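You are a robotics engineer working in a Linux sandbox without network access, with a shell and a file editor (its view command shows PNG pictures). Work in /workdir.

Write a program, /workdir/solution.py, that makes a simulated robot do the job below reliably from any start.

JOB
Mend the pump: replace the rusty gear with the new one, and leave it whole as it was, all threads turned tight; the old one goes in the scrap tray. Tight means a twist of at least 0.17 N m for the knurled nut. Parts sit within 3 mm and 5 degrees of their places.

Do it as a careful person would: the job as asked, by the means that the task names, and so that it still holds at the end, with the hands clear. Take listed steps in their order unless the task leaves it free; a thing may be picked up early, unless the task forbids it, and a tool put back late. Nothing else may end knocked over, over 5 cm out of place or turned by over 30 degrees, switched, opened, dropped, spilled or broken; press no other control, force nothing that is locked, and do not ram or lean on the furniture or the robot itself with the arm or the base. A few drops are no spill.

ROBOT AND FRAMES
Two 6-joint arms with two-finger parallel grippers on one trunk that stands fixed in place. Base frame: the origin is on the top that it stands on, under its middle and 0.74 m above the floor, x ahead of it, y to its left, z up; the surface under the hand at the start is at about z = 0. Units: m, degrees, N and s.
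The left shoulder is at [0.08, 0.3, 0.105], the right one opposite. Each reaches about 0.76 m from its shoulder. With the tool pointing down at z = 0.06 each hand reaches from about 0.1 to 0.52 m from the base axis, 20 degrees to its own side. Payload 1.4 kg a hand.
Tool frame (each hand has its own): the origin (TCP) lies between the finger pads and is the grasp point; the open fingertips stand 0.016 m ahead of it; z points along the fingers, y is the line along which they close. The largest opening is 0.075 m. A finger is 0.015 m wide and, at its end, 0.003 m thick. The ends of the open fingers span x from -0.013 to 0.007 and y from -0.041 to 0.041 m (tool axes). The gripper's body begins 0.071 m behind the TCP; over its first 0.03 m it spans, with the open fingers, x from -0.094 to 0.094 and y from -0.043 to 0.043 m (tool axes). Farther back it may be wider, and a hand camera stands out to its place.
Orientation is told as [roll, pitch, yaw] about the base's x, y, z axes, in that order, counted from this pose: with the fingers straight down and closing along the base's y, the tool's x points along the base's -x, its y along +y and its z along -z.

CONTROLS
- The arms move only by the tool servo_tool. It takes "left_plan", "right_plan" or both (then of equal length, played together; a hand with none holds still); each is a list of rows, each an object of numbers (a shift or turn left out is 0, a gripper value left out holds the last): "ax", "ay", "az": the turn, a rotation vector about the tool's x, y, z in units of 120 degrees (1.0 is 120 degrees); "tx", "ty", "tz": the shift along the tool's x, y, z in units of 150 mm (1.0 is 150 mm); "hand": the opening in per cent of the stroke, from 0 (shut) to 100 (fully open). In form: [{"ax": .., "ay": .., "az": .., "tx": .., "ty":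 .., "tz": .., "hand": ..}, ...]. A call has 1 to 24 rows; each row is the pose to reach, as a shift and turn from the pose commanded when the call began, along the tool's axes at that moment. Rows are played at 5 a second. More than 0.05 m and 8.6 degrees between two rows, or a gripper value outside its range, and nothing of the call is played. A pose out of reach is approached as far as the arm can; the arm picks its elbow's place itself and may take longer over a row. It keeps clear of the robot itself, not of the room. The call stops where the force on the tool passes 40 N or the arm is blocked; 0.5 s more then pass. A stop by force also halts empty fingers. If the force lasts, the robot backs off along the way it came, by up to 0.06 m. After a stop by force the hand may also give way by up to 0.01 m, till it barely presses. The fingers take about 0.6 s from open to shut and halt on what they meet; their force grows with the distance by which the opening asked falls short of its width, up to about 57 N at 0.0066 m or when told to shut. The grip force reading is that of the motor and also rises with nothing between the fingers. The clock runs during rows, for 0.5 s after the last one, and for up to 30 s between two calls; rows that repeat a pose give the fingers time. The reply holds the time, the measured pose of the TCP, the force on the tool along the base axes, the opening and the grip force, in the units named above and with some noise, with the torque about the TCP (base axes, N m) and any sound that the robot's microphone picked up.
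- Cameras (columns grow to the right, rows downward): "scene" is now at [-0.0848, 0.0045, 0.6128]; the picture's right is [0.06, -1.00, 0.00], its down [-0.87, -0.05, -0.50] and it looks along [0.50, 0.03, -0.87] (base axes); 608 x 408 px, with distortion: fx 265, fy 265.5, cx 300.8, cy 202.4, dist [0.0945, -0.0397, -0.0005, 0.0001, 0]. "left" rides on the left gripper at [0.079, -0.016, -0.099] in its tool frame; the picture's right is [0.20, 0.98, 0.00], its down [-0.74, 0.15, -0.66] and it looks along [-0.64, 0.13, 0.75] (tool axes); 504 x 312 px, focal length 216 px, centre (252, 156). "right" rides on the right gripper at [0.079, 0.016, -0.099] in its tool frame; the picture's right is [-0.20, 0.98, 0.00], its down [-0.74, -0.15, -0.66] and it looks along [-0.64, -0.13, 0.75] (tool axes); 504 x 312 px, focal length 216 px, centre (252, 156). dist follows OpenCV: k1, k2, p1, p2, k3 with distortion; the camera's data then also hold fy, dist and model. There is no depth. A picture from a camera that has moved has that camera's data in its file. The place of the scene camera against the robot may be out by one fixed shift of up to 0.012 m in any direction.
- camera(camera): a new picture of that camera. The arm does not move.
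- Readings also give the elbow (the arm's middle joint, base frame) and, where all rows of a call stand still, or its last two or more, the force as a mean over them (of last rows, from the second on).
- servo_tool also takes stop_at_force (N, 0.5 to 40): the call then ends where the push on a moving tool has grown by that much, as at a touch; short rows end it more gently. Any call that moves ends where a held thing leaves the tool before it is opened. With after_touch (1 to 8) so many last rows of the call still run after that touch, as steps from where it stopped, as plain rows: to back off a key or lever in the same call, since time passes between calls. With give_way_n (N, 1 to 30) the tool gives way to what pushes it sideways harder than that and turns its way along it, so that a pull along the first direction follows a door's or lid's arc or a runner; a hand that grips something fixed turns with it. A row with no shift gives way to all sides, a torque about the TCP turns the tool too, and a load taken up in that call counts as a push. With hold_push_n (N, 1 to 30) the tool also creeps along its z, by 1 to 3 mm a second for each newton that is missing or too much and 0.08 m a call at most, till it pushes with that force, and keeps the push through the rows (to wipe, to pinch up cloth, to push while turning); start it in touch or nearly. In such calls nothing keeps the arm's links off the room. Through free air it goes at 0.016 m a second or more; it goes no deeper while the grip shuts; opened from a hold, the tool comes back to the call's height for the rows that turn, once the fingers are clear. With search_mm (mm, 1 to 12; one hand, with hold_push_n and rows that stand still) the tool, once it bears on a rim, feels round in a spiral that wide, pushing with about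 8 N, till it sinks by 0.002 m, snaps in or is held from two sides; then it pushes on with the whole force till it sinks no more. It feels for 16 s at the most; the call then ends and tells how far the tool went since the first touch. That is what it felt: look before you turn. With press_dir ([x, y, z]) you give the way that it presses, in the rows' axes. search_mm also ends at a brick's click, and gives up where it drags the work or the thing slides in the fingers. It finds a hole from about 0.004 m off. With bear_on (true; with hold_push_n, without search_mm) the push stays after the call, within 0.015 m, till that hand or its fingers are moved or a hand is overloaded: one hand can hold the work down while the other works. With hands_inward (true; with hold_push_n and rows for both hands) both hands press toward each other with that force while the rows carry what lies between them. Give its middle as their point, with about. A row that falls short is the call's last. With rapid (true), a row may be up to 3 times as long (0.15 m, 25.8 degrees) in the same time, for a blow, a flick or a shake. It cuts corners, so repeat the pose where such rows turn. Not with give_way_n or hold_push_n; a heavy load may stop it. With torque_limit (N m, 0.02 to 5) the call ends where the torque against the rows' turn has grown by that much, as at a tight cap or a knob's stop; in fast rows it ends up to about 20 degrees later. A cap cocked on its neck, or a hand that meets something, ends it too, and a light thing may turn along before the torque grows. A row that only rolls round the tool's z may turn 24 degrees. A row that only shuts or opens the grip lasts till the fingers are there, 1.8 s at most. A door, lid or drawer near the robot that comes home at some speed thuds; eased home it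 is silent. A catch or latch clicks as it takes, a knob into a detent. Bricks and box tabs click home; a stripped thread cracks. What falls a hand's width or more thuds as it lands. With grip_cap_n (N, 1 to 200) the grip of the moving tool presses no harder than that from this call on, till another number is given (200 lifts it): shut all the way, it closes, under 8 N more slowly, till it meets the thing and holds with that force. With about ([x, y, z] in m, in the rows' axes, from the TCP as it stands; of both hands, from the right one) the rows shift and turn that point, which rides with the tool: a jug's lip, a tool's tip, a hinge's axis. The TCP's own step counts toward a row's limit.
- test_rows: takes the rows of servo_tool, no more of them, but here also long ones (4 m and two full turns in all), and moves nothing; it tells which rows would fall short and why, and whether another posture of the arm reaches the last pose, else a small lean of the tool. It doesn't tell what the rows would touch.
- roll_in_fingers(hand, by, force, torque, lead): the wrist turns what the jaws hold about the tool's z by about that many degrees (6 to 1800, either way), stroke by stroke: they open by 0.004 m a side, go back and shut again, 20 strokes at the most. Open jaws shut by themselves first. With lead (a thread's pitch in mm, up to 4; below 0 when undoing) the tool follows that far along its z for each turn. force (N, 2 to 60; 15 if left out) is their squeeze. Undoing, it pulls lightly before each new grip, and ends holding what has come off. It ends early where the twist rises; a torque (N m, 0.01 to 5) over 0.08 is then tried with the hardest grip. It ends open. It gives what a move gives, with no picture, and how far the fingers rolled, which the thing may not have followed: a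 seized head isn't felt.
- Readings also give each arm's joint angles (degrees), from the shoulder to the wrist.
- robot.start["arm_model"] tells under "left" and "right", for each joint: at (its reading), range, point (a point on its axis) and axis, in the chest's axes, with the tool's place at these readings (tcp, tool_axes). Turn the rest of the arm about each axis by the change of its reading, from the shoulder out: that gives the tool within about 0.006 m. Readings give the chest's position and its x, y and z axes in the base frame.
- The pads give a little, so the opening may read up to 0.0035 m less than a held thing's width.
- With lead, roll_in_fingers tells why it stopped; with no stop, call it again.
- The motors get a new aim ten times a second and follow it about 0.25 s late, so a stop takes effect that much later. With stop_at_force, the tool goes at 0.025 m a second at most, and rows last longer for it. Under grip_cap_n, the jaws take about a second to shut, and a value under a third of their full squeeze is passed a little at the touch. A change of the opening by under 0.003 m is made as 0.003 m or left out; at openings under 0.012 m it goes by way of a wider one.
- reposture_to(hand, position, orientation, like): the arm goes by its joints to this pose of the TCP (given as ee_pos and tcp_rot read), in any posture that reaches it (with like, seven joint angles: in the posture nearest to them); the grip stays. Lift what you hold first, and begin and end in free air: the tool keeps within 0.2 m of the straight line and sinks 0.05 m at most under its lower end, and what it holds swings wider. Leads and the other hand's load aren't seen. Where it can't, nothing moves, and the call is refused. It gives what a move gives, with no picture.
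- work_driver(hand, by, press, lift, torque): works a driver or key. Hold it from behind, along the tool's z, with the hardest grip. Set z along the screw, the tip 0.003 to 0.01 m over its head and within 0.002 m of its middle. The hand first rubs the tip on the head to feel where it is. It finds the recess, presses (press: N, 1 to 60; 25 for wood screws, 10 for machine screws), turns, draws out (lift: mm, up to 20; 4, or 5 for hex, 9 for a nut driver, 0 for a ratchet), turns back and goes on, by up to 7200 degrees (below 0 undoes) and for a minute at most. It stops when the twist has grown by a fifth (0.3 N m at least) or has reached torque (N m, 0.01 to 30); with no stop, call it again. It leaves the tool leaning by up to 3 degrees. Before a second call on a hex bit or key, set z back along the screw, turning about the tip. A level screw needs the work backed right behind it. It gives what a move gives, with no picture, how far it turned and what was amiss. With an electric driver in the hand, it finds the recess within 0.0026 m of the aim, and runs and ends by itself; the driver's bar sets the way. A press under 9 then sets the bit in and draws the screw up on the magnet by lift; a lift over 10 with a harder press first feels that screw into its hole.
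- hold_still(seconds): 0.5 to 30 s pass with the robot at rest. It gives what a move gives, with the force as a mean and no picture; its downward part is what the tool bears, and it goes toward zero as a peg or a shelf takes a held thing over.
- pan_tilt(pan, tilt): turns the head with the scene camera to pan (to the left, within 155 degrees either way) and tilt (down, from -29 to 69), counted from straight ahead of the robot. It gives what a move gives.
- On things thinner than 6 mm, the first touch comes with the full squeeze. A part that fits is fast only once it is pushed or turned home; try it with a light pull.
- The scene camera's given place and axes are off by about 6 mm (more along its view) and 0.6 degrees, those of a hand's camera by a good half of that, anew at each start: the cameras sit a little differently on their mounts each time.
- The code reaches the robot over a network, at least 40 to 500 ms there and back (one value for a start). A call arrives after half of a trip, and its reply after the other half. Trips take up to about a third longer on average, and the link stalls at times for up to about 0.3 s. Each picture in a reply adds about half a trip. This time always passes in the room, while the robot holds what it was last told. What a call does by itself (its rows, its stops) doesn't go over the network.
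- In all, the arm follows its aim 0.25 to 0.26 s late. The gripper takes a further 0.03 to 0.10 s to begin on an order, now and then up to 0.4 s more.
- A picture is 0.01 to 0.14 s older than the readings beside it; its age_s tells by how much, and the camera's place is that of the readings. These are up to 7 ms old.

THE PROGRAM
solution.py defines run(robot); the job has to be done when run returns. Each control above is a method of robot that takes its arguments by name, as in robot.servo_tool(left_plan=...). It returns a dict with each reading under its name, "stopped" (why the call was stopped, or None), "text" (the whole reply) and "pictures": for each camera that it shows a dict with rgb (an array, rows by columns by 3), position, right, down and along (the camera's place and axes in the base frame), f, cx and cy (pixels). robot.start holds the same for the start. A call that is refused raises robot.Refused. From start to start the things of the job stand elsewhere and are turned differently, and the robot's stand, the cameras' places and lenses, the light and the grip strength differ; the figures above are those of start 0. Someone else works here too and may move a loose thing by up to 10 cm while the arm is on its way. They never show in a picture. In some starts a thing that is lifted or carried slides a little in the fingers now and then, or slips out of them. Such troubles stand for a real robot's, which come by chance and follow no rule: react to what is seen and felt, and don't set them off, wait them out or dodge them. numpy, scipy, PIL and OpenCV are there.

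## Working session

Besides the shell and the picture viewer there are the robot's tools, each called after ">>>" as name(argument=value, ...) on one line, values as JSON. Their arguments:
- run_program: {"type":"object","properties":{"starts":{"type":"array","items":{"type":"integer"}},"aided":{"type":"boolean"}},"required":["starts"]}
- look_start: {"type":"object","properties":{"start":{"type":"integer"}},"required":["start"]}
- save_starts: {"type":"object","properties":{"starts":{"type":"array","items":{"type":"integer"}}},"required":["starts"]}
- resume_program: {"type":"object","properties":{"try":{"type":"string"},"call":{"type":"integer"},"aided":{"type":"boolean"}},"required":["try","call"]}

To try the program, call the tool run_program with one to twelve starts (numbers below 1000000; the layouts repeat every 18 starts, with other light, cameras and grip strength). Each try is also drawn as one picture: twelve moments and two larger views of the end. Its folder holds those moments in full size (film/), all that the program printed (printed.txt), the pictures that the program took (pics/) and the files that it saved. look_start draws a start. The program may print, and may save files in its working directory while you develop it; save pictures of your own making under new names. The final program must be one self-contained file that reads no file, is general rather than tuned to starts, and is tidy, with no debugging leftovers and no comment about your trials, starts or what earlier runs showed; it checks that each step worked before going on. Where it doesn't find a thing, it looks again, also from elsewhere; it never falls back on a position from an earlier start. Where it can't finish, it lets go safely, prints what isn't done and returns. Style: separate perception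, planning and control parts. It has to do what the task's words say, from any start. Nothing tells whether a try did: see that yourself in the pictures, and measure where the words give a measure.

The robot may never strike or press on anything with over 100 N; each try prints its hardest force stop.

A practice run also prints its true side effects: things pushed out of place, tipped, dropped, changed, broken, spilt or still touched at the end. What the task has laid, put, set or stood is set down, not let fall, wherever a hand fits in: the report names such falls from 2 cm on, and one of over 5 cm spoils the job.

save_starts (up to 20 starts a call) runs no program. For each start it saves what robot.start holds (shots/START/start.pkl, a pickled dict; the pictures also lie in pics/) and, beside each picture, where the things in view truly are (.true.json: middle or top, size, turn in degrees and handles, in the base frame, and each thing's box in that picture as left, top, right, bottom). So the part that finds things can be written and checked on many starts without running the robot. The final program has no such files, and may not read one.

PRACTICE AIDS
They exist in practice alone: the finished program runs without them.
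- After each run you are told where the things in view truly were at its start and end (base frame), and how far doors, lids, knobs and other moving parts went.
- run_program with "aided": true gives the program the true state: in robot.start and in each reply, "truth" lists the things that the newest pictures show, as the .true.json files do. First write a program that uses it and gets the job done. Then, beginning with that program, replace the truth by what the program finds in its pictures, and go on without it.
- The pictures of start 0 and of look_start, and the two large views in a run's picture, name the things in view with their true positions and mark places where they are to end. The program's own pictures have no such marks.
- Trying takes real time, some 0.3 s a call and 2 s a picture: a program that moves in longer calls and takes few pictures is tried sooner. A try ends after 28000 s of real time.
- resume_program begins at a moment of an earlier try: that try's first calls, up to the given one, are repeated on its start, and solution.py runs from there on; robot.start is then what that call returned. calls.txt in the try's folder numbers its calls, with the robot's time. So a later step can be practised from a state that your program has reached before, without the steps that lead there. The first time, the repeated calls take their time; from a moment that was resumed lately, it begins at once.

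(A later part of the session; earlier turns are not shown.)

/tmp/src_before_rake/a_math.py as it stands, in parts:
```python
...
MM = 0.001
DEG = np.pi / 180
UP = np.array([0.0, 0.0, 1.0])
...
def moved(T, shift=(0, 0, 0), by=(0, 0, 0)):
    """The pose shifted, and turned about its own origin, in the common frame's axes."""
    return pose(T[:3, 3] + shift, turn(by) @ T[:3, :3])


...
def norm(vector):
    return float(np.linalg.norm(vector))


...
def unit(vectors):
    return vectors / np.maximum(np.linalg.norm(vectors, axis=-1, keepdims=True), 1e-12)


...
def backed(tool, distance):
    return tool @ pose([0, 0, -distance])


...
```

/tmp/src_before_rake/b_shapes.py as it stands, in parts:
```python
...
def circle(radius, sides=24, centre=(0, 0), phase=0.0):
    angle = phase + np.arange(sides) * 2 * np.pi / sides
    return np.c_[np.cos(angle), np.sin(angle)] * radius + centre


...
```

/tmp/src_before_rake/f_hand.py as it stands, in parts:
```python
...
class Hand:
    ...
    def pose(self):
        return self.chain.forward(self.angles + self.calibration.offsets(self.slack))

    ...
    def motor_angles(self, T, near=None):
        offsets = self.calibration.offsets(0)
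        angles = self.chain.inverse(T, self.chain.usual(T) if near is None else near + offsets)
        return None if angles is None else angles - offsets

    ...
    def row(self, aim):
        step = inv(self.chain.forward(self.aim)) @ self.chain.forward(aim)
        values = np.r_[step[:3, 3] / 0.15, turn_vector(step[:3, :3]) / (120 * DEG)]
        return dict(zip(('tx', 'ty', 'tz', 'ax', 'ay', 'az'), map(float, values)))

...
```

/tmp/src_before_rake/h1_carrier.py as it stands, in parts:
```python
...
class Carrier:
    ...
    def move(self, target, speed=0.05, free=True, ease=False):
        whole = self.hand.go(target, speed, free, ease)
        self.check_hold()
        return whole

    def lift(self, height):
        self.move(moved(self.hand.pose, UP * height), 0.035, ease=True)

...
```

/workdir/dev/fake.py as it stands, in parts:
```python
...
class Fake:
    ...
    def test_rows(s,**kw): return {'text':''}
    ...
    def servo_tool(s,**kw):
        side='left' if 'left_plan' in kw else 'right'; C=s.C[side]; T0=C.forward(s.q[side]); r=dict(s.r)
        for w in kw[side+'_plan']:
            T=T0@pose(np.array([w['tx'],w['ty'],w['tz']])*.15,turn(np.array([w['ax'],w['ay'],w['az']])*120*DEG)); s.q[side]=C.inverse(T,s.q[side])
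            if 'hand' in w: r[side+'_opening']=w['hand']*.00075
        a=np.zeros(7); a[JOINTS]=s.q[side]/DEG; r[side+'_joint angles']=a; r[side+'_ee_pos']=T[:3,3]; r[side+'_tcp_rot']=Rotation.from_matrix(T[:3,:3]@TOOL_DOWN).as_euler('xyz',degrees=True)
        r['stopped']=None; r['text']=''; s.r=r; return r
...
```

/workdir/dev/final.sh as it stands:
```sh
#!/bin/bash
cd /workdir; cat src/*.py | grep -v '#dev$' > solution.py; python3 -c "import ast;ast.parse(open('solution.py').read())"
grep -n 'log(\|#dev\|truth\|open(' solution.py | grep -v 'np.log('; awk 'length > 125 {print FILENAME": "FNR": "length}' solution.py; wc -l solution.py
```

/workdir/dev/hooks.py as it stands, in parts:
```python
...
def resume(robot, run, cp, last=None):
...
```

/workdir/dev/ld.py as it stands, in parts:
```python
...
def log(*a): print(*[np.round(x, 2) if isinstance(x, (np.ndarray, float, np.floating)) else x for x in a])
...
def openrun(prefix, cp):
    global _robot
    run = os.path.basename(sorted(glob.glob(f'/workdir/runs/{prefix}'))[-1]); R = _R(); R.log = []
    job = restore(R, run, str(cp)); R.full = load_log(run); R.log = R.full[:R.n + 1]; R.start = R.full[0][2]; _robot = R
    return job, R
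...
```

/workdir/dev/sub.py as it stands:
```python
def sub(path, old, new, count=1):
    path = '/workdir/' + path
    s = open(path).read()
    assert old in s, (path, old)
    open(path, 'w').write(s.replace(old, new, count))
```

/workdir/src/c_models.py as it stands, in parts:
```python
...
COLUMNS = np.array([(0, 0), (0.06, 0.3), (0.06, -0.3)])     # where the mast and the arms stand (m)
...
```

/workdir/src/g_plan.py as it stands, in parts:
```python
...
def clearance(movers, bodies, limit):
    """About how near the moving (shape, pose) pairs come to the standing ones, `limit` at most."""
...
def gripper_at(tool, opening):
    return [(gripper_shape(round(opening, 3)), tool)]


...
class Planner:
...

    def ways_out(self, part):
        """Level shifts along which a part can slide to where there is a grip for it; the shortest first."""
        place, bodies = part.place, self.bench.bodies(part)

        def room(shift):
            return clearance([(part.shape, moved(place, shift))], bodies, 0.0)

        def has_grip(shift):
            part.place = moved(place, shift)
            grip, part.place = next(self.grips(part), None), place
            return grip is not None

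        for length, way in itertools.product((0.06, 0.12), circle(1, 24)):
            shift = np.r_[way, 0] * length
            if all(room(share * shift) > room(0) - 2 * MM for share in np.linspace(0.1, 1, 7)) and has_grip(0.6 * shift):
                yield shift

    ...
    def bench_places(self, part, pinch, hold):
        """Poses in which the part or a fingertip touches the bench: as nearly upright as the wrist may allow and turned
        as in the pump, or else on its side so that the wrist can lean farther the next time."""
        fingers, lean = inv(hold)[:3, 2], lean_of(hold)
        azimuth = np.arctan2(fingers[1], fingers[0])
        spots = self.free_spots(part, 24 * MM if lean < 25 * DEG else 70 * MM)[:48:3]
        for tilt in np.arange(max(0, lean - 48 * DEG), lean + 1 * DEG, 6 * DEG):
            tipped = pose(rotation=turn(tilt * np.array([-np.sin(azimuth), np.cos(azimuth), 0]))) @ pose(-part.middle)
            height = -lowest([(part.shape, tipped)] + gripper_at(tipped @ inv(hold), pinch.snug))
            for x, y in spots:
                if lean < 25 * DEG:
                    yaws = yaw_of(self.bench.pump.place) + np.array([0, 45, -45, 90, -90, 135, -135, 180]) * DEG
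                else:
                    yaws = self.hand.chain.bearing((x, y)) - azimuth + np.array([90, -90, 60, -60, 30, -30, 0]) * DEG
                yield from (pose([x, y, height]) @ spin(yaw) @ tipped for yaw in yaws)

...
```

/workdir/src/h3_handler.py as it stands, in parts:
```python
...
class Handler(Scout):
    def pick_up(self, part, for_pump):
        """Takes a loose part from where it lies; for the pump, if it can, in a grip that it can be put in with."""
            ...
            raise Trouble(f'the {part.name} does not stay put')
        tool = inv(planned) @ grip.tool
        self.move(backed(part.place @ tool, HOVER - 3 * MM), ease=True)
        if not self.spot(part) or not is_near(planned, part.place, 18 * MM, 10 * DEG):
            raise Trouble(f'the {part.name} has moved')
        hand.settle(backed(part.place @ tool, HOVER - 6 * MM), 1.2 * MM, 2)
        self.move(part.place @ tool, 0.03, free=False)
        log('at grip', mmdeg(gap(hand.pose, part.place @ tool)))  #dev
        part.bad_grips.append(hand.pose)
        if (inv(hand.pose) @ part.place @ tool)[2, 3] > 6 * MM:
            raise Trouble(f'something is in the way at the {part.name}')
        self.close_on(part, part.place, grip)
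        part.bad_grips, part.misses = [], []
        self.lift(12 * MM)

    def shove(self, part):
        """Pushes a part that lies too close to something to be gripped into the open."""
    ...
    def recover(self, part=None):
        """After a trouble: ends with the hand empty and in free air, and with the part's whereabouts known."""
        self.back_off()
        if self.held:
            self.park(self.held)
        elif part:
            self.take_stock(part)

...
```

View /tmp/a.png

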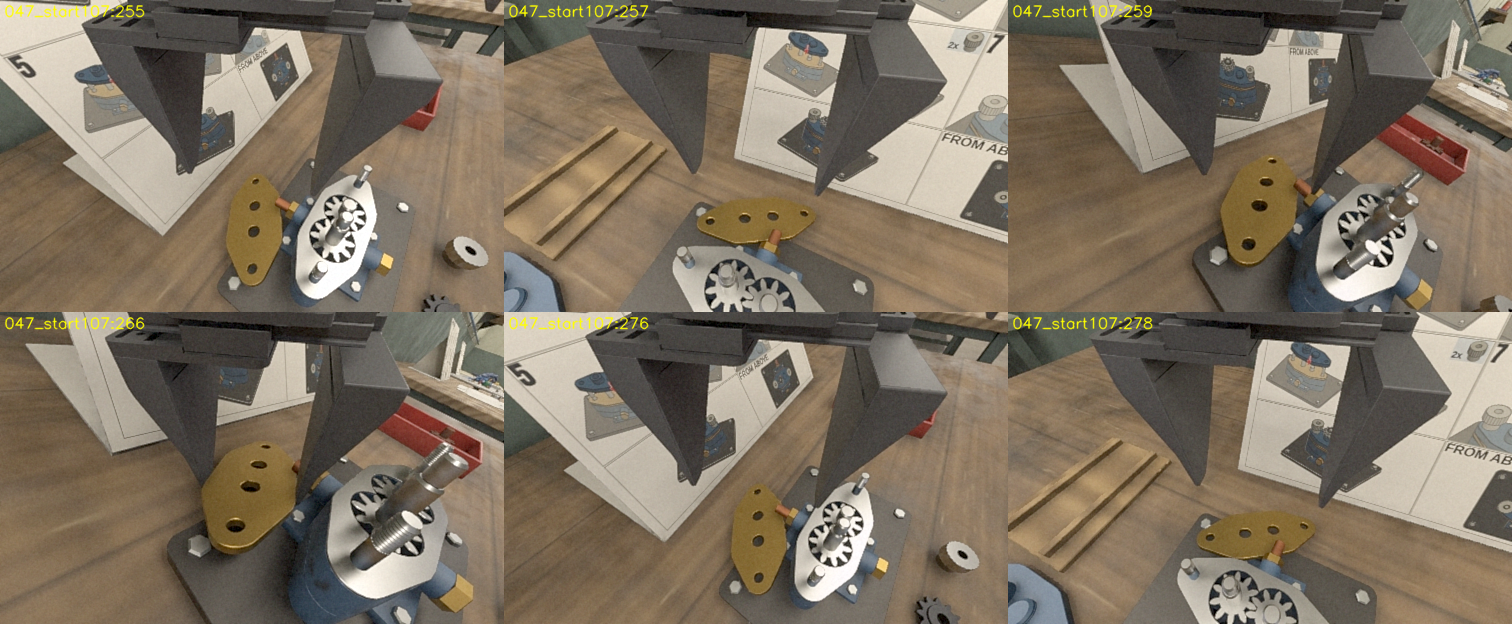

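```bash
cd /workdir && sed -n 149,164p runs/047_start111/log.txt | cut -c1-200; for r in runs/04[37]_* runs/037_*; do grep -H -A14 "parking cover.*lean 1[0-9][0-9]\|parking cover.*lean [4-9][0-9]" $r/log.txt | grep "parking cover\|CLOSE cover\|spot cover" | cut -c1-150; done; cat src/f_hand.py | sed -n 1,190p
```

```text
139 parking cover [209.3  540.71  62.78] tilt 84.42 lean 132.42
141 travelled 32 rows [-2.88  1.68 11.19  0.66  2.62 -1.17]
142    in hand cover 0.76 [ 0.05  0.17 -0.37 -0.14  0.24 -0.52] 0.75 [ 0.19  0.2  -0.59 -0.23  0.25 -0.67]
142    held at [-125.83  386.58   81.58] 86.79 hold [-3.96  0.16 12.66] T:(209,540,15 y135 t88)
144 lowered [ 2.47  1.52  2.7   1.01 -0.74 -0.48] [2.  0.4 2.4] -3.5
148 travelled 7 rows [ 0.88  0.23 -2.44 -0.19 -0.06  0.29]
149    hunt view 0.0 T:(129,489,-12 y36 t170)
150 travelled 9 rows [-0.4  -1.2   0.66  0.09  0.2   0.21]
151    hunt view 0.0 T:(129,489,-12 y36 t170)
151    lead 0 2.33 [120.97 493.65   8.8 ] 167.83
154 travelled 8 rows [-0.65 -2.99 -2.89 -0.74  0.01  0.06]
155    hunt view 0.0 T:(129,489,-12 y36 t170)
156 travelled 9 rows [-0.06  0.31 -2.14 -0.3   0.17 -0.04]
157    hunt view 0.0 T:(129,489,-12 y36 t170)
157    CLOSE cover 1.93 [121.04 493.3    9.42] 169.49 -85.39
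157 CHECKPOINT 7 call 157
runs/043_start18/log.txt:305 parking cover [206.46 -21.41  63.06] tilt 88.97 lean 136.97
runs/043_start18/log.txt-322    CLOSE cover 1.59 [290.75 -90.17  18.67] 146.7 125.02
runs/043_start18/log.txt:331 parking cover [206.46 -21.42  63.  ] tilt 87.01 lean 135.01
runs/043_start18/log.txt-349    CLOSE cover 3.12 [273.91 -54.09  14.84] 0.66 -72.62
runs/043_start46/log.txt:267 parking cover [206.23 -21.73  60.78] tilt 74.48 lean 122.48
runs/043_start46/log.txt-284    CLOSE cover 2.34 [238.51   7.04  11.74] 3.68 -46.81
runs/047_start109/log.txt:301 parking cover [208.67 528.81  62.55] tilt 110.0 lean 158.0
runs/047_start109/log.txt-317    CLOSE cover 1.65 [193.17 560.65   9.17] 166.52 173.05
runs/047_start109/log.txt:326 parking cover [205.22 524.62  63.02] tilt 87.52 lean 135.52
runs/047_start109/log.txt-344    CLOSE cover 2.66 [156.09 440.48  12.36] 1.29 130.46
runs/047_start110/log.txt:247 parking cover [209.58 -25.94  61.03] tilt 75.43 lean 123.43
runs/047_start110/log.txt-263    CLOSE cover 2.29 [263.56 -13.24  12.18] 8.62 -70.6
runs/047_start111/log.txt:139 parking cover [209.3  540.71  62.78] tilt 84.42 lean 132.42
runs/047_start111/log.txt-157    CLOSE cover 1.93 [121.04 493.3    9.42] 169.49 -85.39
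runs/037_start33/log.txt:274 parking cover [208.45 492.03  60.7 ] tilt 74.22 lean 122.22
runs/037_start33/log.txt-290    CLOSE cover 2.96 [240.4  455.47  10.26] 2.46 -130.48


# ======================================================================================
# Control: one hand
# ======================================================================================

class Trouble(Exception):
    """A step that did not work."""


STROKE = 75 * MM


class Hand:
    """Moves in true poses: it allows for the readings' errors and for the joints' friction."""

    def __init__(self, robot, side):
        self.robot, self.side = robot, side
        self.chain, self.friction = Chain(robot.start, side), Friction()
        self.angles, self.slack = None, 0.0
        self.take(robot.start)
        self.aim, self.aim_known = self.angles.copy(), True
        view = View(robot.start['pictures'][side])
        self.wood = view.wood
        self.calibration = Calibration(self.chain, find_mount(view, read_pose(robot.start, side), self.opening))

    # ---- readings

    def take(self, reply):
        self.reply = reply
        rough = np.array(reply[self.side + '_joint angles'])[JOINTS] * DEG
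        now, jacobian = self.chain.solve(rough)
        scale = 1 / np.r_[[0.04 * MM] * 3, [0.04 * DEG] * 9]
        misfit = np.r_[gap(now, read_pose(reply, self.side)), np.zeros(6)]
        angles = rough + np.linalg.lstsq(np.vstack([jacobian, np.eye(6)]) * scale[:, None], misfit * scale, rcond=None)[0]
        if self.angles is not None:
            self.slack = float(np.clip(self.slack - (angles[0] - self.angles[0]) / (0.17 * DEG), -1, 1))
        self.angles = angles
        self.opening = reply[self.side + '_opening']
        self.squeezes = reply[self.side + '_finger_force'] > 12 and self.opening > 1 * MM
        self.force = np.array(reply[self.side + '_force'])
        self.moment = np.array(reply[self.side + '_moment'])

    @property
    def pose(self):
        return self.chain.forward(self.angles + self.calibration.offsets(self.slack))

    @property
    def shape(self):
        return gripper_shape(round(self.opening * 2000) / 2000)

    def look(self):
        view = View(self.robot.camera(camera=self.side)['pictures'][self.side], self.wood)
        mount = self.calibration.mount()
        view.tool, view.place = inv(mount), self.pose @ mount
        view.blockers = [(self.shape, view.tool)]
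        return view

    # ---- reach

    def motor_angles(self, T, near=None):
        offsets = self.calibration.offsets(0)
        angles = self.chain.inverse(T, self.chain.usual(T) if near is None else near + offsets)
        return None if angles is None else angles - offsets

    def pose_at(self, angles):
        return self.chain.forward(angles + self.calibration.offsets(0))

    def reaches(self, T, margin=1.5 * DEG):
        return self.chain.room(self.motor_angles(T)) > margin

    def eased(self, T, about=None, margin=1.2 * DEG):
        """Joint angles for the pose, the tool leaning outward as far as the reach demands; None where that won't do."""
        angles = None
        for lean in np.arange(0, 56, 1.5) * DEG:
            angles = self.motor_angles(self.chain.leaned(T, lean, about), angles)
            if self.chain.room(angles) > margin:
                return angles
        return None

    def clears_body(self, T):
        """Near the mast or an arm's foot, asks the robot whether it would go to this pose."""
        if all(norm(T[:2, 3] - column) > 0.19 for column in COLUMNS):
            return True
        reply = self.robot.test_rows(**{self.side + '_plan': [self.row(self.motor_angles(T))]})
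        return 'would meet' not in reply['text']

    # ---- motion

    def row(self, aim):
        step = inv(self.chain.forward(self.aim)) @ self.chain.forward(aim)
        values = np.r_[step[:3, 3] / 0.15, turn_vector(step[:3, :3]) / (120 * DEG)]
        return dict(zip(('tx', 'ty', 'tz', 'ax', 'ay', 'az'), map(float, values)))

    def send(self, aims, openings=None, **options):
        """Plays rows that aim the motors at these joint angles; `openings` maps a row's number to the fingers'
        opening from there on. True if all rows were played."""
        limits = np.array([0.045, 8 * DEG]) * (3 if options.get('rapid') else 1)
        rows, last = [], self.aim
        for number, aim in enumerate(aims):
            step = gap(self.chain.forward(last), self.chain.forward(aim))
            count = int(max(np.array([norm(step[:3]), norm(step[3:])]) / limits)) + 1
            rows += [(last + (aim - last) * (k + 1) / count, (openings or {}).get(number)) for k in range(count)]
            last = aim
        for first in range(0, len(rows), 24):
            plan = []
            for aim, opening in rows[first:first + 24]:
                plan.append(self.row(aim))
                if opening is not None:
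                    plan[-1]['hand'] = float(np.clip(100 * opening / STROKE, 0, 100))
            self.take(self.robot.servo_tool(**{self.side + '_plan': plan}, **options))
            if self.reply['stopped'] or 'out of reach' in self.reply['text']:
                log('STOP', brief(self.reply))  #dev
                self.aim, self.aim_known = self.angles.copy(), False
                return False
            self.aim = np.array(aim)
        return True

    def find_aim(self):
        """After a stop it is not known where the motors aim; in free air this sets it anew."""
        if not self.aim_known:
            T = self.chain.forward(self.angles)
            turned = Rotation.from_matrix(T[:3, :3] @ TOOL_DOWN).as_euler('xyz', degrees=True)
            aim = self.angles.copy()
            try:
                self.take(self.robot.reposture_to(hand=self.side, position=T[:3, 3].tolist(), orientation=turned.tolist(),
                                                  like=list(self.reply[self.side + '_joint angles'])))
                self.aim, self.aim_known = aim, not self.reply['stopped']
            except self.robot.Refused:
                pass

    def lead(self, path, free):
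        """Aims that run ahead of a path of joint angles by what the friction holds back, and each joint's last run."""
        aims, aim, at, run = [], self.aim.copy(), self.angles.copy(), np.zeros(6)
        backlash = self.calibration.values[6]
        link = at[0] + self.slack * backlash
        for angles in path:
            angles = angles.copy()
            if abs(angles[0] - link) > 0.03 * DEG:
                angles[0], link = angles[0] + np.sign(angles[0] - link) * backlash, angles[0]
            else:
                angles[0] = at[0]
            step = np.where(np.abs(angles - at) > 0.03 * DEG, angles - at, 0)
            way = np.sign(step)
            lag = self.friction.lag(way)
            if free and norm(path[-1] - self.angles) < 3 * DEG:
                lag = lag + way * np.clip(way * (aim - at - lag), 0, 0.25 * DEG)
            aim = np.where(way, angles + lag, aim)
            run = np.where(way * run < 0, 0, run) + step
            at = at + step
            aims.append(np.clip(aim, self.chain.limits[:, 0] + 0.1 * DEG, self.chain.limits[:, 1] - 0.1 * DEG))
        return aims, run

    def follow(self, path, openings=None, free=True, **options):
        """Moves through these joint angles, in free air or in touch with something. False if it was stopped."""
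        aims, run = self.lead(path + path[-1:], free)
        whole = self.send(aims, openings, **options)
        if whole and free and self.aim_known:
            self.friction.learn(np.sign(run) * (np.abs(run) > 0.4 * DEG), self.aim - self.angles)
        return whole

    def line(self, start, target, speed, ease=False):
        """Joint angles, row by row, along a straight line (speed in m a second)."""
        change, path = gap(start, target), []
        count = int(np.ceil(5 * max(norm(change[:3]) / speed, norm(change[3:]) / (35 * DEG), 0.01)))
        for share in np.arange(1, count + 1) / count:
            T = moved(start, change[:3] * share, change[3:] * share)
            path.append(self.eased(T) if ease else self.motor_angles(T, path[-1] if path else None))
            if self.chain.room(path[-1]) < -3 * DEG:
                raise Trouble('a pose is out of reach')
        return path

    def go(self, target, speed=0.05, free=True, ease=False, opening=None):
        return self.follow(self.line(self.pose, target, speed, ease), None if opening is None else {0: opening}, free)

    def settle(self, target, within=0.5 * MM, tries=4, point=(0, 0, 0)):
        """Creeps up to a pose until this point of the tool is so near its place, seen from above."""
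        for _ in range(tries):
            error = gap(self.pose @ pose(point), target @ pose(point))
            if norm(error[:3] * (1, 1, 0.3)) < within and norm(error[3:]) < 0.5 * DEG:
                break
            self.go(target, 0.04)
        log('   settled', mmdeg(gap(self.pose @ pose(point), target @ pose(point))), _)  #dev

    def relax(self):
        """Stops pushing, and stays where it is."""
        self.send([self.angles + self.friction.lag(0)] * 2)

    def grip(self, opening, force=200):
        self.send([self.aim] * 2, {0: opening}, grip_cap_n=force)
```

```bash
cd /workdir && sed -n '/screw on the second nut clock/,$p' runs/047_start102/log.txt | grep -v "hunt view\|  pump \|held at" | cut -c1-190 | awk '/stroke/{n++; if(n%4) next} {print}' | head -90
```

```text
593 ===== 13 screw on the second nut clock 1252.7 cpu 253
594 grip second nut pinch 0 lean 51.88 tool tilt 27.85 heading 8.59 o 40.5
595 travelled 15 rows [ 0.96  1.16 -0.14  0.12 -0.07 -0.08]
596    spot second nut fallen 0.52 [171.59  78.23   9.2  -45.79  76.98] [ 3.06 -1.58  1.05 -0.34 -0.64 -0.69] T:(340,100,61 y64 t0) (154,80,-3 y-91 t73)
598    spot second nut fallen 0.59 [171.69  77.96   7.75 -46.21  75.6 ] [ 0.1  -0.27 -1.45 -0.13  1.37 -0.31] T:(340,100,61 y64 t0) (154,80,-3 y-91 t73)
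599    settled [-0.43 -0.74  0.33 -0.19 -0.1  -0.03] 1
600 at grip [ 1.41 -0.69 -2.4  -0.22 -0.25  0.34]
601 closed on second nut 24.6 54.0
603    in hand second nut 0.57 [-0.1   0.28 -0.43 -0.13 -0.03  0.29] 0.57 [ 0.59  0.2  -1.32 -0.11  0.15  0.29]
604 parking second nut [167.12   7.11   2.41] tilt 16.1 lean 52.1
605 travelled 20 rows [-1.48 -0.55  1.47 -0.17  0.41  0.24]
606    in hand second nut 0.76 [ 0.   -0.01 -0.46 -0.05  0.65  0.68] 0.8 [ 0.98 -0.22 -1.3  -0.01  1.44  1.  ]
610 lowered [-0.28 -1.04 -1.3  -0.52  0.17  0.11] [0.6 0.7 4.5] -7.5
614    spot second nut  0.82 [166.65   5.91   1.63 -43.08   0.  ] [ 0.01 -0.28  2.5   0.    0.    0.01] T:(340,100,61 y64 t0) (167,7,0 y-84 t0)
615 grip second nut pinch 0 lean 0.0 tool tilt 0.0 heading -73.08 o 40.5
616 travelled 13 rows [-0.76  0.96 -1.17  0.49  0.01 -0.04]
617    spot second nut  0.66 [169.62   5.61   0.97 -42.88   0.04] [ 2.97 -0.3  -0.66  0.03  0.01  0.2 ] T:(340,100,61 y64 t0) (167,7,0 y-84 t0)
619    spot second nut  0.66 [169.52   5.34   0.09 -42.96   0.01] [-0.1  -0.27 -0.88  0.    0.01  0.13] T:(340,100,61 y64 t0) (167,7,0 y-84 t0)
620    settled [ 0.03  0.19 -0.04 -0.13 -0.08  0.04] 1
621 at grip [ 0.09 -0.36  1.09 -0.13 -0.19 -0.06]
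622 closed on second nut 24.3 53.5
624    in hand second nut 0.49 [ 0.07  0.06  0.08  0.07  0.84 -0.06] 0.5 [ 0.21  0.08  0.45  0.05  2.37 -0.35]
626 travelled 29 rows [-1.15 -1.19  1.45 -0.4   0.16 -0.22]
627    in hand second nut 0.64 [-0.5   0.1   0.17  0.04 -0.3  -0.05] 0.66 [-1.    0.15  0.82  0.09 -0.43 -0.2 ]
629    in hand second nut 0.62 [-0.36  0.06  0.24  0.04 -0.04 -0.03] 0.64 [-0.93  0.14  1.03  0.06 -0.08 -0.22]
633    settled [-0.64  0.85 -0.29  0.12  0.06 -0.02] 3
634    down 67.5 [ 0.37  0.42  6.68  0.03 -0.04  0.21] [ 4.5 -4.6  0.3] 
635    down 65.5 [-0.36 -0.06  6.29 -0.01  0.05  0.11] [ 5.7 -2.6  4.8] 
636    in hand second nut 0.64 [-0.23  0.09  0.25  0.04 -0.46 -0.01] 0.65 [-0.85  0.14  0.97  0.09 -0.75 -0.12]
640    stroke 63.2 5.92 at [-0.71 -0.08  6.01] o 24.6 F [ 4.4 -2.8  0.3] M [ 0.13  0.36 -0.07] lag 0.13 1317.2 
644    stroke 63.2 5.44 at [-0.31  0.32  5.69] o 25.0 F [ 3.5 -1.5  0.8] M [-0.04  0.13 -0.01] lag 0.2 1327.9 
648    stroke 63.2 4.88 at [-0.4  -0.36  4.05] o 23.4 F [ 2.6 -2.3  0.3] M [-0.01  0.03 -0.08] lag 0.57 1338.6 
652    stroke 63.2 4.33 at [-0.29  0.52  3.66] o 25.0 F [ 2.7 -1.9 -0.1] M [-0.06  0.1  -0.07] lag 0.38 1349.0 
656    stroke 63.2 3.77 at [-0.21  0.13  4.98] o 23.4 F [ 4.9 -1.8  1.9] M [ 0.    0.19 -0.03] lag 0.43 1359.5 
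660    stroke 63.2 3.22 at [-0.32 -0.37  3.13] o 25.0 F [ 4.9 -3.6  0.5] M [-0.1   0.02 -0.07] lag 0.47 1370.2 
664    stroke 63.2 2.66 at [-0.18  0.74  2.35] o 23.7 F [ 4.6 -2.6  2.1] M [-0.04  0.11 -0.04] lag 0.25 1381.1 
668    stroke 63.2 2.07 at [0.01 0.43 2.26] o 24.3 F [ 3.  -0.5  0.6] M [-0.05  0.05  0.  ] lag 0.11 1391.7 
672    stroke 63.2 1.45 at [-0.81 -0.86  2.34] o 23.4 F [ 4.7 -2.9  1.9] M [ 0.09  0.17 -0.04] lag 0.34 1402.4 
676    stroke 63.2 0.82 at [-0.19 -0.07 -0.85] o 23.4 F [ 4.3 -2.7  1.5] M [-0.09  0.11 -0.03] lag 0.5 1413.1 
680    stroke 63.2 0.16 at [-0.7  -0.77  1.24] o 24.0 F [ 3.9 -2.8  0.6] M [ 0.03  0.17 -0.05] lag 0.13 1423.9 
684    stroke -16.8 -2.84 at [1.82 0.01 0.81] o 23.0 F [-6.1  4.9  0.2] M [-0.11 -0.13  0.06] lag -0.62 1428.9 
688    stroke 3.2 -3.19 at [ 2.35  0.61 -0.85] o 24.0 F [-10.1   7.9  -0.4] M [ 0.   -0.15  0.15] lag -0.49 1436.1 
692    stroke -76.8 -3.19 at [ 1.18 -1.82  0.07] o 24.0 F [ 4.8 -5.1  2.6] M [0.01 0.06 0.06] lag -1.03 1441.1 
696    stroke 43.2 -0.81 at [ 1.88  1.31 -0.77] o 23.0 F [ 4.2 -4.5  0.9] M [-0.07  0.01 -0.02] lag 0.44 1449.1 
700    stroke -36.8 -3.81 at [ 1.27 -0.85 -0.42] o 23.0 F [ 4.9 -5.7  5. ] M [ 0.05 -0.21  0.17] lag -0.66 1454.0 
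706    rise second nut -0.32 0.54 0.38 T:(340,100,61 y64 t0) (340,0,61 y33 t0)
706 TROUBLE 4 screw on the second nut | the second nut is not on its seat | screw_on > leave_seated
706 CHECKPOINT t4 call 706
709 travelled 3 rows [ 1.23  1.5  -0.95  0.08  0.1   0.06]
710    rise second nut 0.3 0.27 0.67 T:(340,100,61 y64 t0) (340,0,61 y33 t0)
711 travelled 8 rows [ 0.51  1.48 -2.94  1.58  1.14  0.19]
714    settled [-0.28 -0.36 -0.76 -0.03  0.08 -0.08] 0
716    stroke 23.18 -3.0 at [-0.05  0.22 -0.73] o 23.4 F [-4.8  3.6  0.9] M [0.24 0.15 0.45] lag -3.23 1474.4 
721    rise second nut -0.23 0.37 0.6 T:(340,100,61 y64 t0) (340,0,61 y24 t0)
721 CHECKPOINT 14 call 721
721 ===== 14 click on the sprocket clock 1479.5 cpu 257
721 grip sprocket pinch 0 lean 0.0 tool tilt 0.0 heading -90.64 o 49.5
722 travelled 19 rows [ 0.22  0.43 -0.32 -0.24 -0.06 -0.01]
723    spot sprocket  0.39 [235.47  91.93   0.7   29.22   0.07] [-0.04  0.03  4.41 -0.07 -0.   29.86] T:(232,93,0 y-90 t0)
725    spot sprocket  0.46 [234.87  91.82   1.23  -0.23   0.04] [-0.6  -0.11  0.52 -0.04 -0.01  0.55] T:(232,93,0 y-90 t0)
727    settled [ 1.01  0.39  1.33  0.12 -0.36 -0.2 ] 1
728 at grip [ 0.57 -0.85 -0.05 -0.14 -0.06 -0.14]
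729 closed on sprocket 33.0 54.0
731    in hand sprocket 0.45 [-0.31 -0.16  0.03  0.07 -0.72 -0.39] 0.46 [-1.11 -0.1   0.88  0.07 -2.06 -0.36]
732 travelled 14 rows [ 0.79  0.06  0.66  0.18 -0.09 -0.07]
733    in hand sprocket 0.4 [-0.14 -0.18 -0.11  0.06 -0.89  0.35] 0.41 [-0.03 -0.19 -0.42  0.13 -2.09  0.59]
735    in hand sprocket 0.42 [-0.13 -0.2  -0.04  0.07 -0.6   0.33] 0.48 [-0.81 -0.01  0.46  0.    3.78  0.65]
737    settled [-0.11 -0.08 -0.73  0.09  0.09 -0.14] 2
738    down 80.0 [-0.49  0.75  6.02  0.06  0.03  0.02] [ 0.9 -0.2  1.2] 
739    down 73.0 [ 0.    0.75  2.13  0.08 -0.09  0.04] [ 2.5 -2.1  5. ] 
740    in hand sprocket 0.41 [-0.21 -0.21 -0.05  0.08 -0.58 -0.01] 0.42 [-0.4  -0.22  0.09  0.1  -1.27  0.06]
741    push 8.0 [-0.88  0.5   1.83 -0.37 -0.38 -0.1 ] [ 3.2 -3.2 10.1] 
742    push 15.0 [-0.75  0.95  1.48 -0.76 -0.81  0.03] [ 3.2 -2.9 11.3] 
743    push 22.0 [-0.85  1.15  1.06 -1.32 -1.42  0.04] [ 2.2 -3.6 14.9] 
744    push 29.0 [-0.88  1.34  0.39 -1.58 -1.74  0.05] [-0.2 -1.2 16.5] 
745    push 36.0 [-0.83  1.26 -0.04 -1.94 -2.1   0.06] [ 0.4 -3.7 21.1] 
746    push 43.0 [-1.02  1.31 -1.09 -2.33 -2.46  0.03] [-1.6 -1.7 22.5] heard: snap
749    pull [-0.5   0.41  0.19  0.11  0.13  0.01] [-0.8  2.1 -4.1] 
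754    rise sprocket -0.73 0.39 0.44 T:(340,65,74 y-90 t0)
754 CHECKPOINT 15 call 754
754 ===== 15 move clear clock 1526.2 cpu 259
755 travelled 12 rows [ 0.03 -0.04 -2.14  0.    0.49 -0.23]
755 CHECKPOINT 16 call 755
755 DONE 1530.0
```

```bash
cd /workdir && python3 - <<'EOF'
exec(open('/workdir/dev/sub.py').read())
sub('src/f_hand.py', '''        """Near the mast or an arm's foot, asks the robot whether it would go to this pose."""
        if all(norm(T[:2, 3] - column) > 0.19 for column in COLUMNS):
            return True
        reply = self.robot.test_rows(**{self.side + '_plan': [self.row(self.motor_angles(T))]})
        return 'would meet' not in reply['text']
''', '''        """Near the mast or an arm's foot, asks the robot whether it would go to this pose and a little nearer."""
        toward = min((column - backed(T, back)[:2, 3] for column in COLUMNS for back in (0, 0.12)), key=norm)
        if norm(toward) > 0.19:
            return True
        angles = self.motor_angles(moved(T, (*unit(toward) * 6 * MM, 0)))
        return angles is not None and 'would meet' not in self.robot.test_rows(**self.plan([self.row(angles)]))['text']
''')
sub('src/f_hand.py', '''    def send(self, aims''', '''    def plan(self, rows):
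        return {self.side + '_plan': rows}

    def send(self, aims''')
sub('src/f_hand.py', "self.robot.servo_tool(**{self.side + '_plan': plan}, **options)", "self.robot.servo_tool(**self.plan(plan), **options)")
sub('src/h3_handler.py', '''        part.bad_grips.append(hand.pose)
''', '''        part.bad_grips.append(part.place @ tool)
''')
sub('src/h3_handler.py', '''        self.lift(12 * MM)

    def shove''', '''        sidestep = self.planner.sidestep(part, self.hold)
        if sidestep is not None:
            log('sidestep', sidestep / MM)  #dev
            self.move(moved(hand.pose, sidestep), 0.03, free=False, ease=True)
        self.lift(12 * MM)

    def shove''')
sub('src/g_plan.py', '''    def ways_out(self, part):''', '''    def sidestep(self, part, hold):
        """The shift that brings a part, just gripped, out from under something; None if it can go straight up."""
        tool, bodies = self.hand.pose, self.bench.bodies(part)
        load = [(part.shape, tool @ hold)] + gripper_at(tool, self.hand.opening)

        def room(shift):
            return clearance([(shape, moved(T, shift)) for shape, T in load], bodies, 5 * MM)

        def can_rise(shift, margin):
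            return all(room(shift + UP * height) > margin for height in np.arange(10, 70, 7) * MM)

        if can_rise(np.zeros(3), 1 * MM):
            return None
        least = min(room(np.zeros(3)), 1 * MM) - 1 * MM
        shifts = (np.r_[way * length, 3 * MM] for length in (12 * MM, 24 * MM, 36 * MM) for way in circle(1, 12))
        return next((shift for shift in shifts if min(room(shift / 2), room(shift)) > least and can_rise(shift, 4 * MM)), None)

    def ways_out(self, part):''')
sub('src/g_plan.py', '''np.arange(max(0, lean - 48 * DEG), lean + 1 * DEG, 6 * DEG):''', '''np.unique(np.maximum(0, lean - np.arange(0, 61, 6) * DEG)):''')
EOF
cat > dev/r.py <<'EOF'
def main(robot):
    run, cp = ('047_start111', 't1') if robot.start['left_ee_pos'][1] > 0.2 else ('047_start107', 't4')
    resume(robot, run, cp, 11)
EOF
dev/build.sh dev/r.py; grep "CHECKPOINT t1 " runs/047_start111/log.txt; grep "CHECKPOINT t4 " runs/047_start107/log.txt
cat > /tmp/ss.py <<'EOF'
exec(open('/workdir/dev/ld.py').read())
import time
job,R=openrun('047_start107','t4'); M=job.mechanic; B=job.bench
place=pose(np.array([411.34,127.28,7.37])*MM)
# replay up to the grip
R.stop=264
try:
    M.recover(B.plate); t=time.time(); M.pick_up(B.plate, True)
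except Diverged as e: print('diverged', e, time.time()-t)
EOF
OMP_NUM_THREADS=1 python3 /tmp/ss.py 2>&1 | tail -8 | cut -c1-200
```

```text
120 CHECKPOINT t1 call 120
246 CHECKPOINT t4 call 246
travelled 10 rows [ 0.42  0.5   1.08  0.11 -0.34  0.02]
   spot wear plate fallen 0.64 [411.09 127.73   7.43  34.63  16.42] [-0.48 -1.36 -0.72  0.01  0.56 -0.3 ] T:(412,123,-3 y-57 t165)
   spot wear plate fallen 0.62 [411.34 127.28   7.37  34.98  16.04] [ 0.25 -0.45 -0.06 -0.23 -0.44  0.4 ] T:(412,123,-3 y-57 t165)
   settled [ 0.61  0.07  0.54  0.03 -0.36 -0.04] 1
at grip [-0.4  -0.2  -0.22 -0.08  0.23  0.08]
closed on wear plate 55.5 60.3
sidestep [ 0. 36.  3.]
diverged 265 servo_tool 0.7193434238433838
```

>>> resume_program(try="047_start107", call=246, aided=true)

```text
start 107: the program ran to its end; ended at 641 s after 107 calls; force stops 0; side effects: none; picture: runs/048_start107/film.png
truly, at the start (base frame, m): new gear middle [0.288, -0.058, 0.018], turned -115.0 degrees; brass wear plate middle [0.34, 0.1, 0.049], turned -90.0 degrees; pump cover middle [0.34, 0.1, 0.062], turned -90.0 degrees; knurled nut middle [0.34, 0.15, 0.073], turned -90.0 degrees; knurled nut middle [0.34, 0.05, 0.073], turned -90.0 degrees; drive sprocket middle [0.34, 0.115, 0.079], turned -90.0 degrees; scrap tray top [0.36, -0.21, 0.004], turned -90.0 degrees; ribbed rest middle [0.37, 0.335, 0.009], turned -90.0 degrees; scrap tray middle [0.36, -0.21, 0.015], turned -90.0 degrees; leaflet middle [0.59, -0.012, 0.133], turned -86.0 degrees
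truly, at the end (base frame, m): 
Trying to put on the wear plate: resumed.
DONE
```

>>> resume_program(try="047_start111", call=120, aided=true)

```text
start 111: the program ran to its end; ended at 593 s after 162 calls; force stops 0; side effects: none; picture: runs/049_start111/film.png
truly, at the start (base frame, m): new gear middle [0.25, 0.02, 0.018], turned -172.0 degrees; brass wear plate middle [0.34, 0.15, 0.049], turned -90.0 degrees; pump cover middle [0.34, 0.15, 0.062], turned -90.0 degrees; knurled nut middle [0.34, 0.2, 0.073], turned -90.0 degrees; knurled nut middle [0.34, 0.1, 0.073], turned -90.0 degrees; drive sprocket middle [0.34, 0.165, 0.079], turned -90.0 degrees; scrap tray top [0.36, -0.16, 0.004], turned -90.0 degrees; ribbed rest middle [0.37, 0.385, 0.009], turned -90.0 degrees; scrap tray middle [0.36, -0.16, 0.015], turned -90.0 degrees; leaflet middle [0.62, 0.153, 0.133], turned -86.0 degrees
truly, at the end (base frame, m): long drive gear middle [0.34, 0.165, 0.056], turned -90.0 degrees; brass wear plate middle [0.34, 0.15, 0.049], turned -89.0 degrees; pump cover middle [0.34, 0.15, 0.062], turned -90.0 degrees; knurled nut middle [0.226, 0.091, 0.012], turned -164.0 degrees; knurled nut middle [0.166, 0.128, 0.012], turned -81.0 degrees; drive sprocket middle [0.225, 0.149, 0.006], turned -90.0 degrees; rusty gear middle [0.329, -0.142, 0.022], turned -5.0 degrees; scrap tray top [0.36, -0.16, 0.004], turned -90.0 degrees; ribbed rest middle [0.37, 0.385, 0.009], turned -90.0 degrees; leaflet middle [0.62, 0.153, 0.133], turned -86.0 degrees; scrap tray middle [0.36, -0.16, 0.015], turned -90.0 degrees
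Trying to take off the cover: resumed.
DONE
```

```bash
cd /workdir; grep "sidestep\|TROUBLE\|rise \|parking\|CLOSE" runs/048_start107/log.txt | cut -c1-170; echo; grep "sidestep\|TROUBLE\|rise \|parking\|CLOSE\|STOP" runs/049_start111/log.txt | cut -c1-170
```

```text
246 TROUBLE 5 put on the wear plate | resumed | once
257    CLOSE wear plate 1.6 [412.33 129.11  10.41] 16.11 34.98
265 sidestep [ 0. 36.  3.]
268 parking wear plate [200.   -54.     0.68] tilt 0.0 lean 22.68
311    rise wear plate -1.45 1.25 0.7 T:(339,100,46 y-90 t180)
353    rise cover -0.28 0.56 0.55 T:

120 TROUBLE 2 take off the cover | resumed | once
130    CLOSE cover 1.64 [421.23 211.59  13.12] 165.12 101.3
138 parking cover [205.18 537.16  60.15] tilt 72.5 lean 132.5
154    CLOSE cover 2.85 [213.11 511.14  10.56] 1.16 -155.05
163 parking wear plate [327.93 387.94  17.  ] tilt 0.0 lean 0.22
199    CLOSE rusty gear 2.12 [ 329.76 -142.94   22.88] 1.04 30.66
226    rise new gear -1.5 0.7 0.63 T:(339,135,26 y-145 t0)
253    rise wear plate -1.36 1.16 0.71 T:(340,150,46 y-89 t0)
282    rise cover -0.16 0.72 0.61 T:(340,150,51 y-90 t0)
```

```bash
cd /workdir && dev/final.sh && awk 'length > 120 {n++} END {print n, "lines over 120"}' solution.py && python3 - <<'EOF'
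import ast, re, collections
src = open('/workdir/solution.py').read(); tree = ast.parse(src)
words = collections.Counter(re.findall(r'[A-Za-z_][A-Za-z_0-9]*', src))
for node in ast.walk(tree):
    if isinstance(node, (ast.FunctionDef, ast.ClassDef)) and words[node.name] < 2: print('unused def', node.name)
    if isinstance(node, (ast.Import, ast.ImportFrom)):
        for a in node.names:
            if words[a.asname or a.name] < 2: print('unused import', a.name)
    if isinstance(node, ast.Name) and isinstance(node.ctx, ast.Store) and words[node.id] < 2: print('unused name', node.id, node.lineno)
    if isinstance(node, ast.Attribute) and isinstance(node.ctx, ast.Store) and words[node.attr] < 2: print('unused attr', node.attr)
    if isinstance(node, ast.FunctionDef):
        loads = {n.id for n in ast.walk(node) if isinstance(n, ast.Name) and isinstance(n.ctx, ast.Load)}
        for n in ast.walk(node):
            if isinstance(n, ast.Name) and isinstance(n.ctx, ast.Store) and n.id not in loads and n.id != '_': print('unused local', node.name, n.id)
        for a in node.args.args:
            if a.arg not in loads and a.arg != 'self': print('unused arg', node.name, a.arg)
EOF
awk 'length > 120 {print FNR": "$0}' solution.py | cut -c1-140 | wc -l; sed -n 1,32p solution.py
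```

```text
solution.py: 1012: 128
solution.py: 1073: 128
solution.py: 1144: 127
solution.py: 1160: 130
solution.py: 1182: 126
solution.py: 1187: 127
solution.py: 1217: 128
solution.py: 1222: 126
solution.py: 1629: 126
solution.py: 1781: 127
solution.py: 2492: 128
solution.py: 2527: 126
2709 solution.py
42 lines over 120
unused arg slopes pixels
42
import itertools
from collections import Counter, namedtuple
from contextlib import suppress
from functools import cached_property, lru_cache, partial

import cv2
import numpy as np
from scipy.spatial.transform import Rotation

MM = 0.001
DEG = np.pi / 180
UP = np.array([0.0, 0.0, 1.0])


# ======================================================================================
# Poses (4 x 4 matrices)
# ======================================================================================

def pose(position=(0, 0, 0), rotation=None):
    T = np.eye(4)
    T[:3, 3] = position
    if rotation is not None:
        T[:3, :3] = rotation
    return T


def turn(vector):
    return cv2.Rodrigues(np.asarray(vector, float))[0]


def turn_vector(rotation):
    return Rotation.from_matrix(rotation).as_rotvec()
```

```bash
cd /workdir && for f in src/*.py; do awk -v f=$(basename $f) 'length > 120 && !/#dev$/ {print f":"FNR": "$0}' $f; done; grep -n "slopes(" src/*.py
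```

```text
c_models.py:93:     return [prism(box(75, 60), 0, 30, hides=False), hole(box(72, 57), 30), *[prism(wall, 0, 30, show='') for wall in walls]]
c_models.py:213:         self.seat, self.key, self.mouth, self.approach = pose(np.array(seat) * MM), key * DEG, mouth * MM, approach * DEG
c_models.py:266:     return Part('sprocket', sprocket_lofts(), STEEL, period=30, good_fit=0.35, evidence=46, seat=(0, SHAFT_Y, 74), key=360,
c_models.py:297:             self.shapes[key] = Shape(housing_lofts() + [loft for part in parts for loft in placed(part.lofts, part.seat)])
d_z_find.py:96:     return (all(norm((foot - point)[:2]) > 15 * MM for point in taken) and gaps(foot[None], bench.supports(thing))[0] > 0
d_z_find.py:165:     T, score = view.fit(part.shape, expected, view.tool, np.r_[1.5 * MM, 0.4 * MM, 0.8 * MM, 0.6 * DEG, 1.5 * DEG, 4 * DEG])
d_z_find.py:173:                for pitch in (-12, -6, 0, 6, 12) for share in ((-0.33, 0, 0.33) if part.is_round and part.period else (0,))]
d_z_find.py:181:     others, seat = in_camera(view, [(bench.pump_shape(part), bench.pump.place)]), inv(view.place) @ bench.pump.place @ part.seat
d_z_lying.py:13:                  for azimuth in np.linspace(0, 360 * DEG, int(18 * np.sin(tilt)) + 1, endpoint=False) for phase in phases]
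d_z_lying.py:45:     hits = [(score, k, shift) for k, T in enumerate(guesses) for score, shift in view.sweep(part.marked, T, pixels, (), 1.5, 1)]
d_z_lying.py:116:             xx, yy, xy = cv2.GaussianBlur(view.grain * unexplained(view, view.others)[..., None], (0, 0), 7).transpose(2, 0, 1)
d_z_lying.py:132:         return sorted((view for view in self.views if self.shows(view, point)), key=lambda view: -norm(view.place[:3, 3] - point))
d_z_lying.py:137:         return leaflet.place is not None and view.hidden(behind, in_camera(view, [(leaflet.shape, leaflet.place)]), 0)[0]
d_z_lying.py:148:         rows, columns = np.nonzero((view.oddness >= cv2.dilate(view.oddness, np.ones((15, 15)))) & (view.oddness > 0.12))
d_z_lying.py:154:         values = [view.sample(view.oddness, view.project(apply(inv(view.place), [point])))[0] for view in self.showing(point)]
d_z_lying.py:158:         """Points where the part's middle may be, the likeliest first. The cover's tint does not stand out on the pump."""
d_z_lying.py:159:         points = sorted((point for view in self.views[-3:] for point in self.odd_points(view)), key=self.oddness, reverse=True)
d_z_lying.py:176:             seen, _ = view.fit(part.shape, seen, seen @ pose(part.middle), np.r_[[0.7 * MM] * 3, [1 * DEG] * 3], view.others,
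d_z_lying.py:189:         return self.joint_merit(views, T, chance) / part.evidence * (1 if norm(np.median(tints, 0) - part.tint) < 0.21 else 0.4)
d_z_lying.py:194:         poses = [fit_together(views, part, T) for view in views for _, T in likely_poses(view, part, point, 14 // len(views))]
d_z_lying.py:202:             rivals = [fit_together(views, part, T @ spin(yaw) @ part.turned_over) for T in poses[:2] for yaw in (0, np.pi)]
e_arm.py:66:         return -np.inf if angles is None else min((angles - self.limits[:, 0]).min(), (self.limits[:, 1] - angles).min())
f_hand.py:35:         angles = rough + np.linalg.lstsq(np.vstack([jacobian, np.eye(6)]) * scale[:, None], misfit * scale, rcond=None)[0]
f_hand.py:130:                 self.take(self.robot.reposture_to(hand=self.side, position=T[:3, 3].tolist(), orientation=turned.tolist(),
g_plan.py:76:             count = int(max(norm(change[:3]) / pace[0], np.abs(last - first).max() / pace[1], norm(change[3:]) / pace[1])) + 1
g_plan.py:124:             if (hand.reaches(T, 4 * DEG) and hand.reaches(moved(T, UP * (part.mouth - part.seat[2, 3] - part.rise + 4 * MM)))
g_plan.py:133:         if lean_of(hold) > 5 * DEG or pinch.width != part.pinch.width or (not part.period and norm(hold[:2, 3]) > 3.5 * MM):
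g_plan.py:162:         yaws = np.arctan2(-place[2, 0], place[2, 1]) + np.arange(0, 360, 15) * DEG if part.is_round else np.array([0, np.pi])
g_plan.py:193:                 way_in = all(self.is_free(backed(T, back), opening, part, 1 * MM) for back in np.array([0.5, 1, 2]) * HOVER)
g_plan.py:194:                 return Grip(T, pinch, opening) if way_in and hand.reaches(backed(T, HOVER)) and hand.clears_body(T) else None
g_plan.py:207:         """For the pump, that is one in which the part can be put in, if there is any. None if there is no grip at all."""
g_plan.py:228:         return next((shift for shift in shifts if min(room(shift / 2), room(shift)) > least and can_rise(shift, 4 * MM)), None)
g_plan.py:244:             if all(room(share * shift) > room(0) - 2 * MM for share in np.linspace(0.1, 1, 7)) and has_grip(0.6 * shift):
g_plan.py:288:         slots = sorted((bench.rest.place @ pose([x, 0, bench.rest.height]) for x in (-0.04, 0.04)), key=lambda T: T[0, 3])
g_plan.py:315:                     and hand.reaches(moved(tool, UP * 0.025)) and self.is_free(backed(tool, HOVER), pinch.wide, part, 3 * MM)
h1_carrier.py:70:         """Goes down to a pose, and so far beyond it, until something bears the load. Returns the height over the pose."""
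h2_scout.py:152:         """Points (x, y) to look at: where the head's camera sees something like the thing, and then all over the bench."""
h3_handler.py:59:         """Ends with the part in the hand so that it can be put into the pump; it may take some new grips to get there."""
h4_mechanic.py:139:         if not gear.mounted and self.visit(self.planner.viewpoint(apply(bench.pump.place @ gear.seat, gear.middle), -30, 0.07)):
h4_mechanic.py:177:         """The sprocket looks the same from both sides but snaps on only one way up, so after a fall it is tried both ways."""
h4_mechanic.py:224:         self.reach_into_pump(pointing_down(apply(nut.seat, nut.pinch.tcp) + UP * rise, (first + last) / 2), nut.pinch.snug)
h4_mechanic.py:239:         if run > THREAD / 2:        # a thread that has only just caught lets go again after it has been turned in a little
src/d_view.py:115:    def slopes(self, points, pixels, normals, frame):
src/d_view.py:195:        slopes = self.slopes(points, pixels, normals, frame)
```

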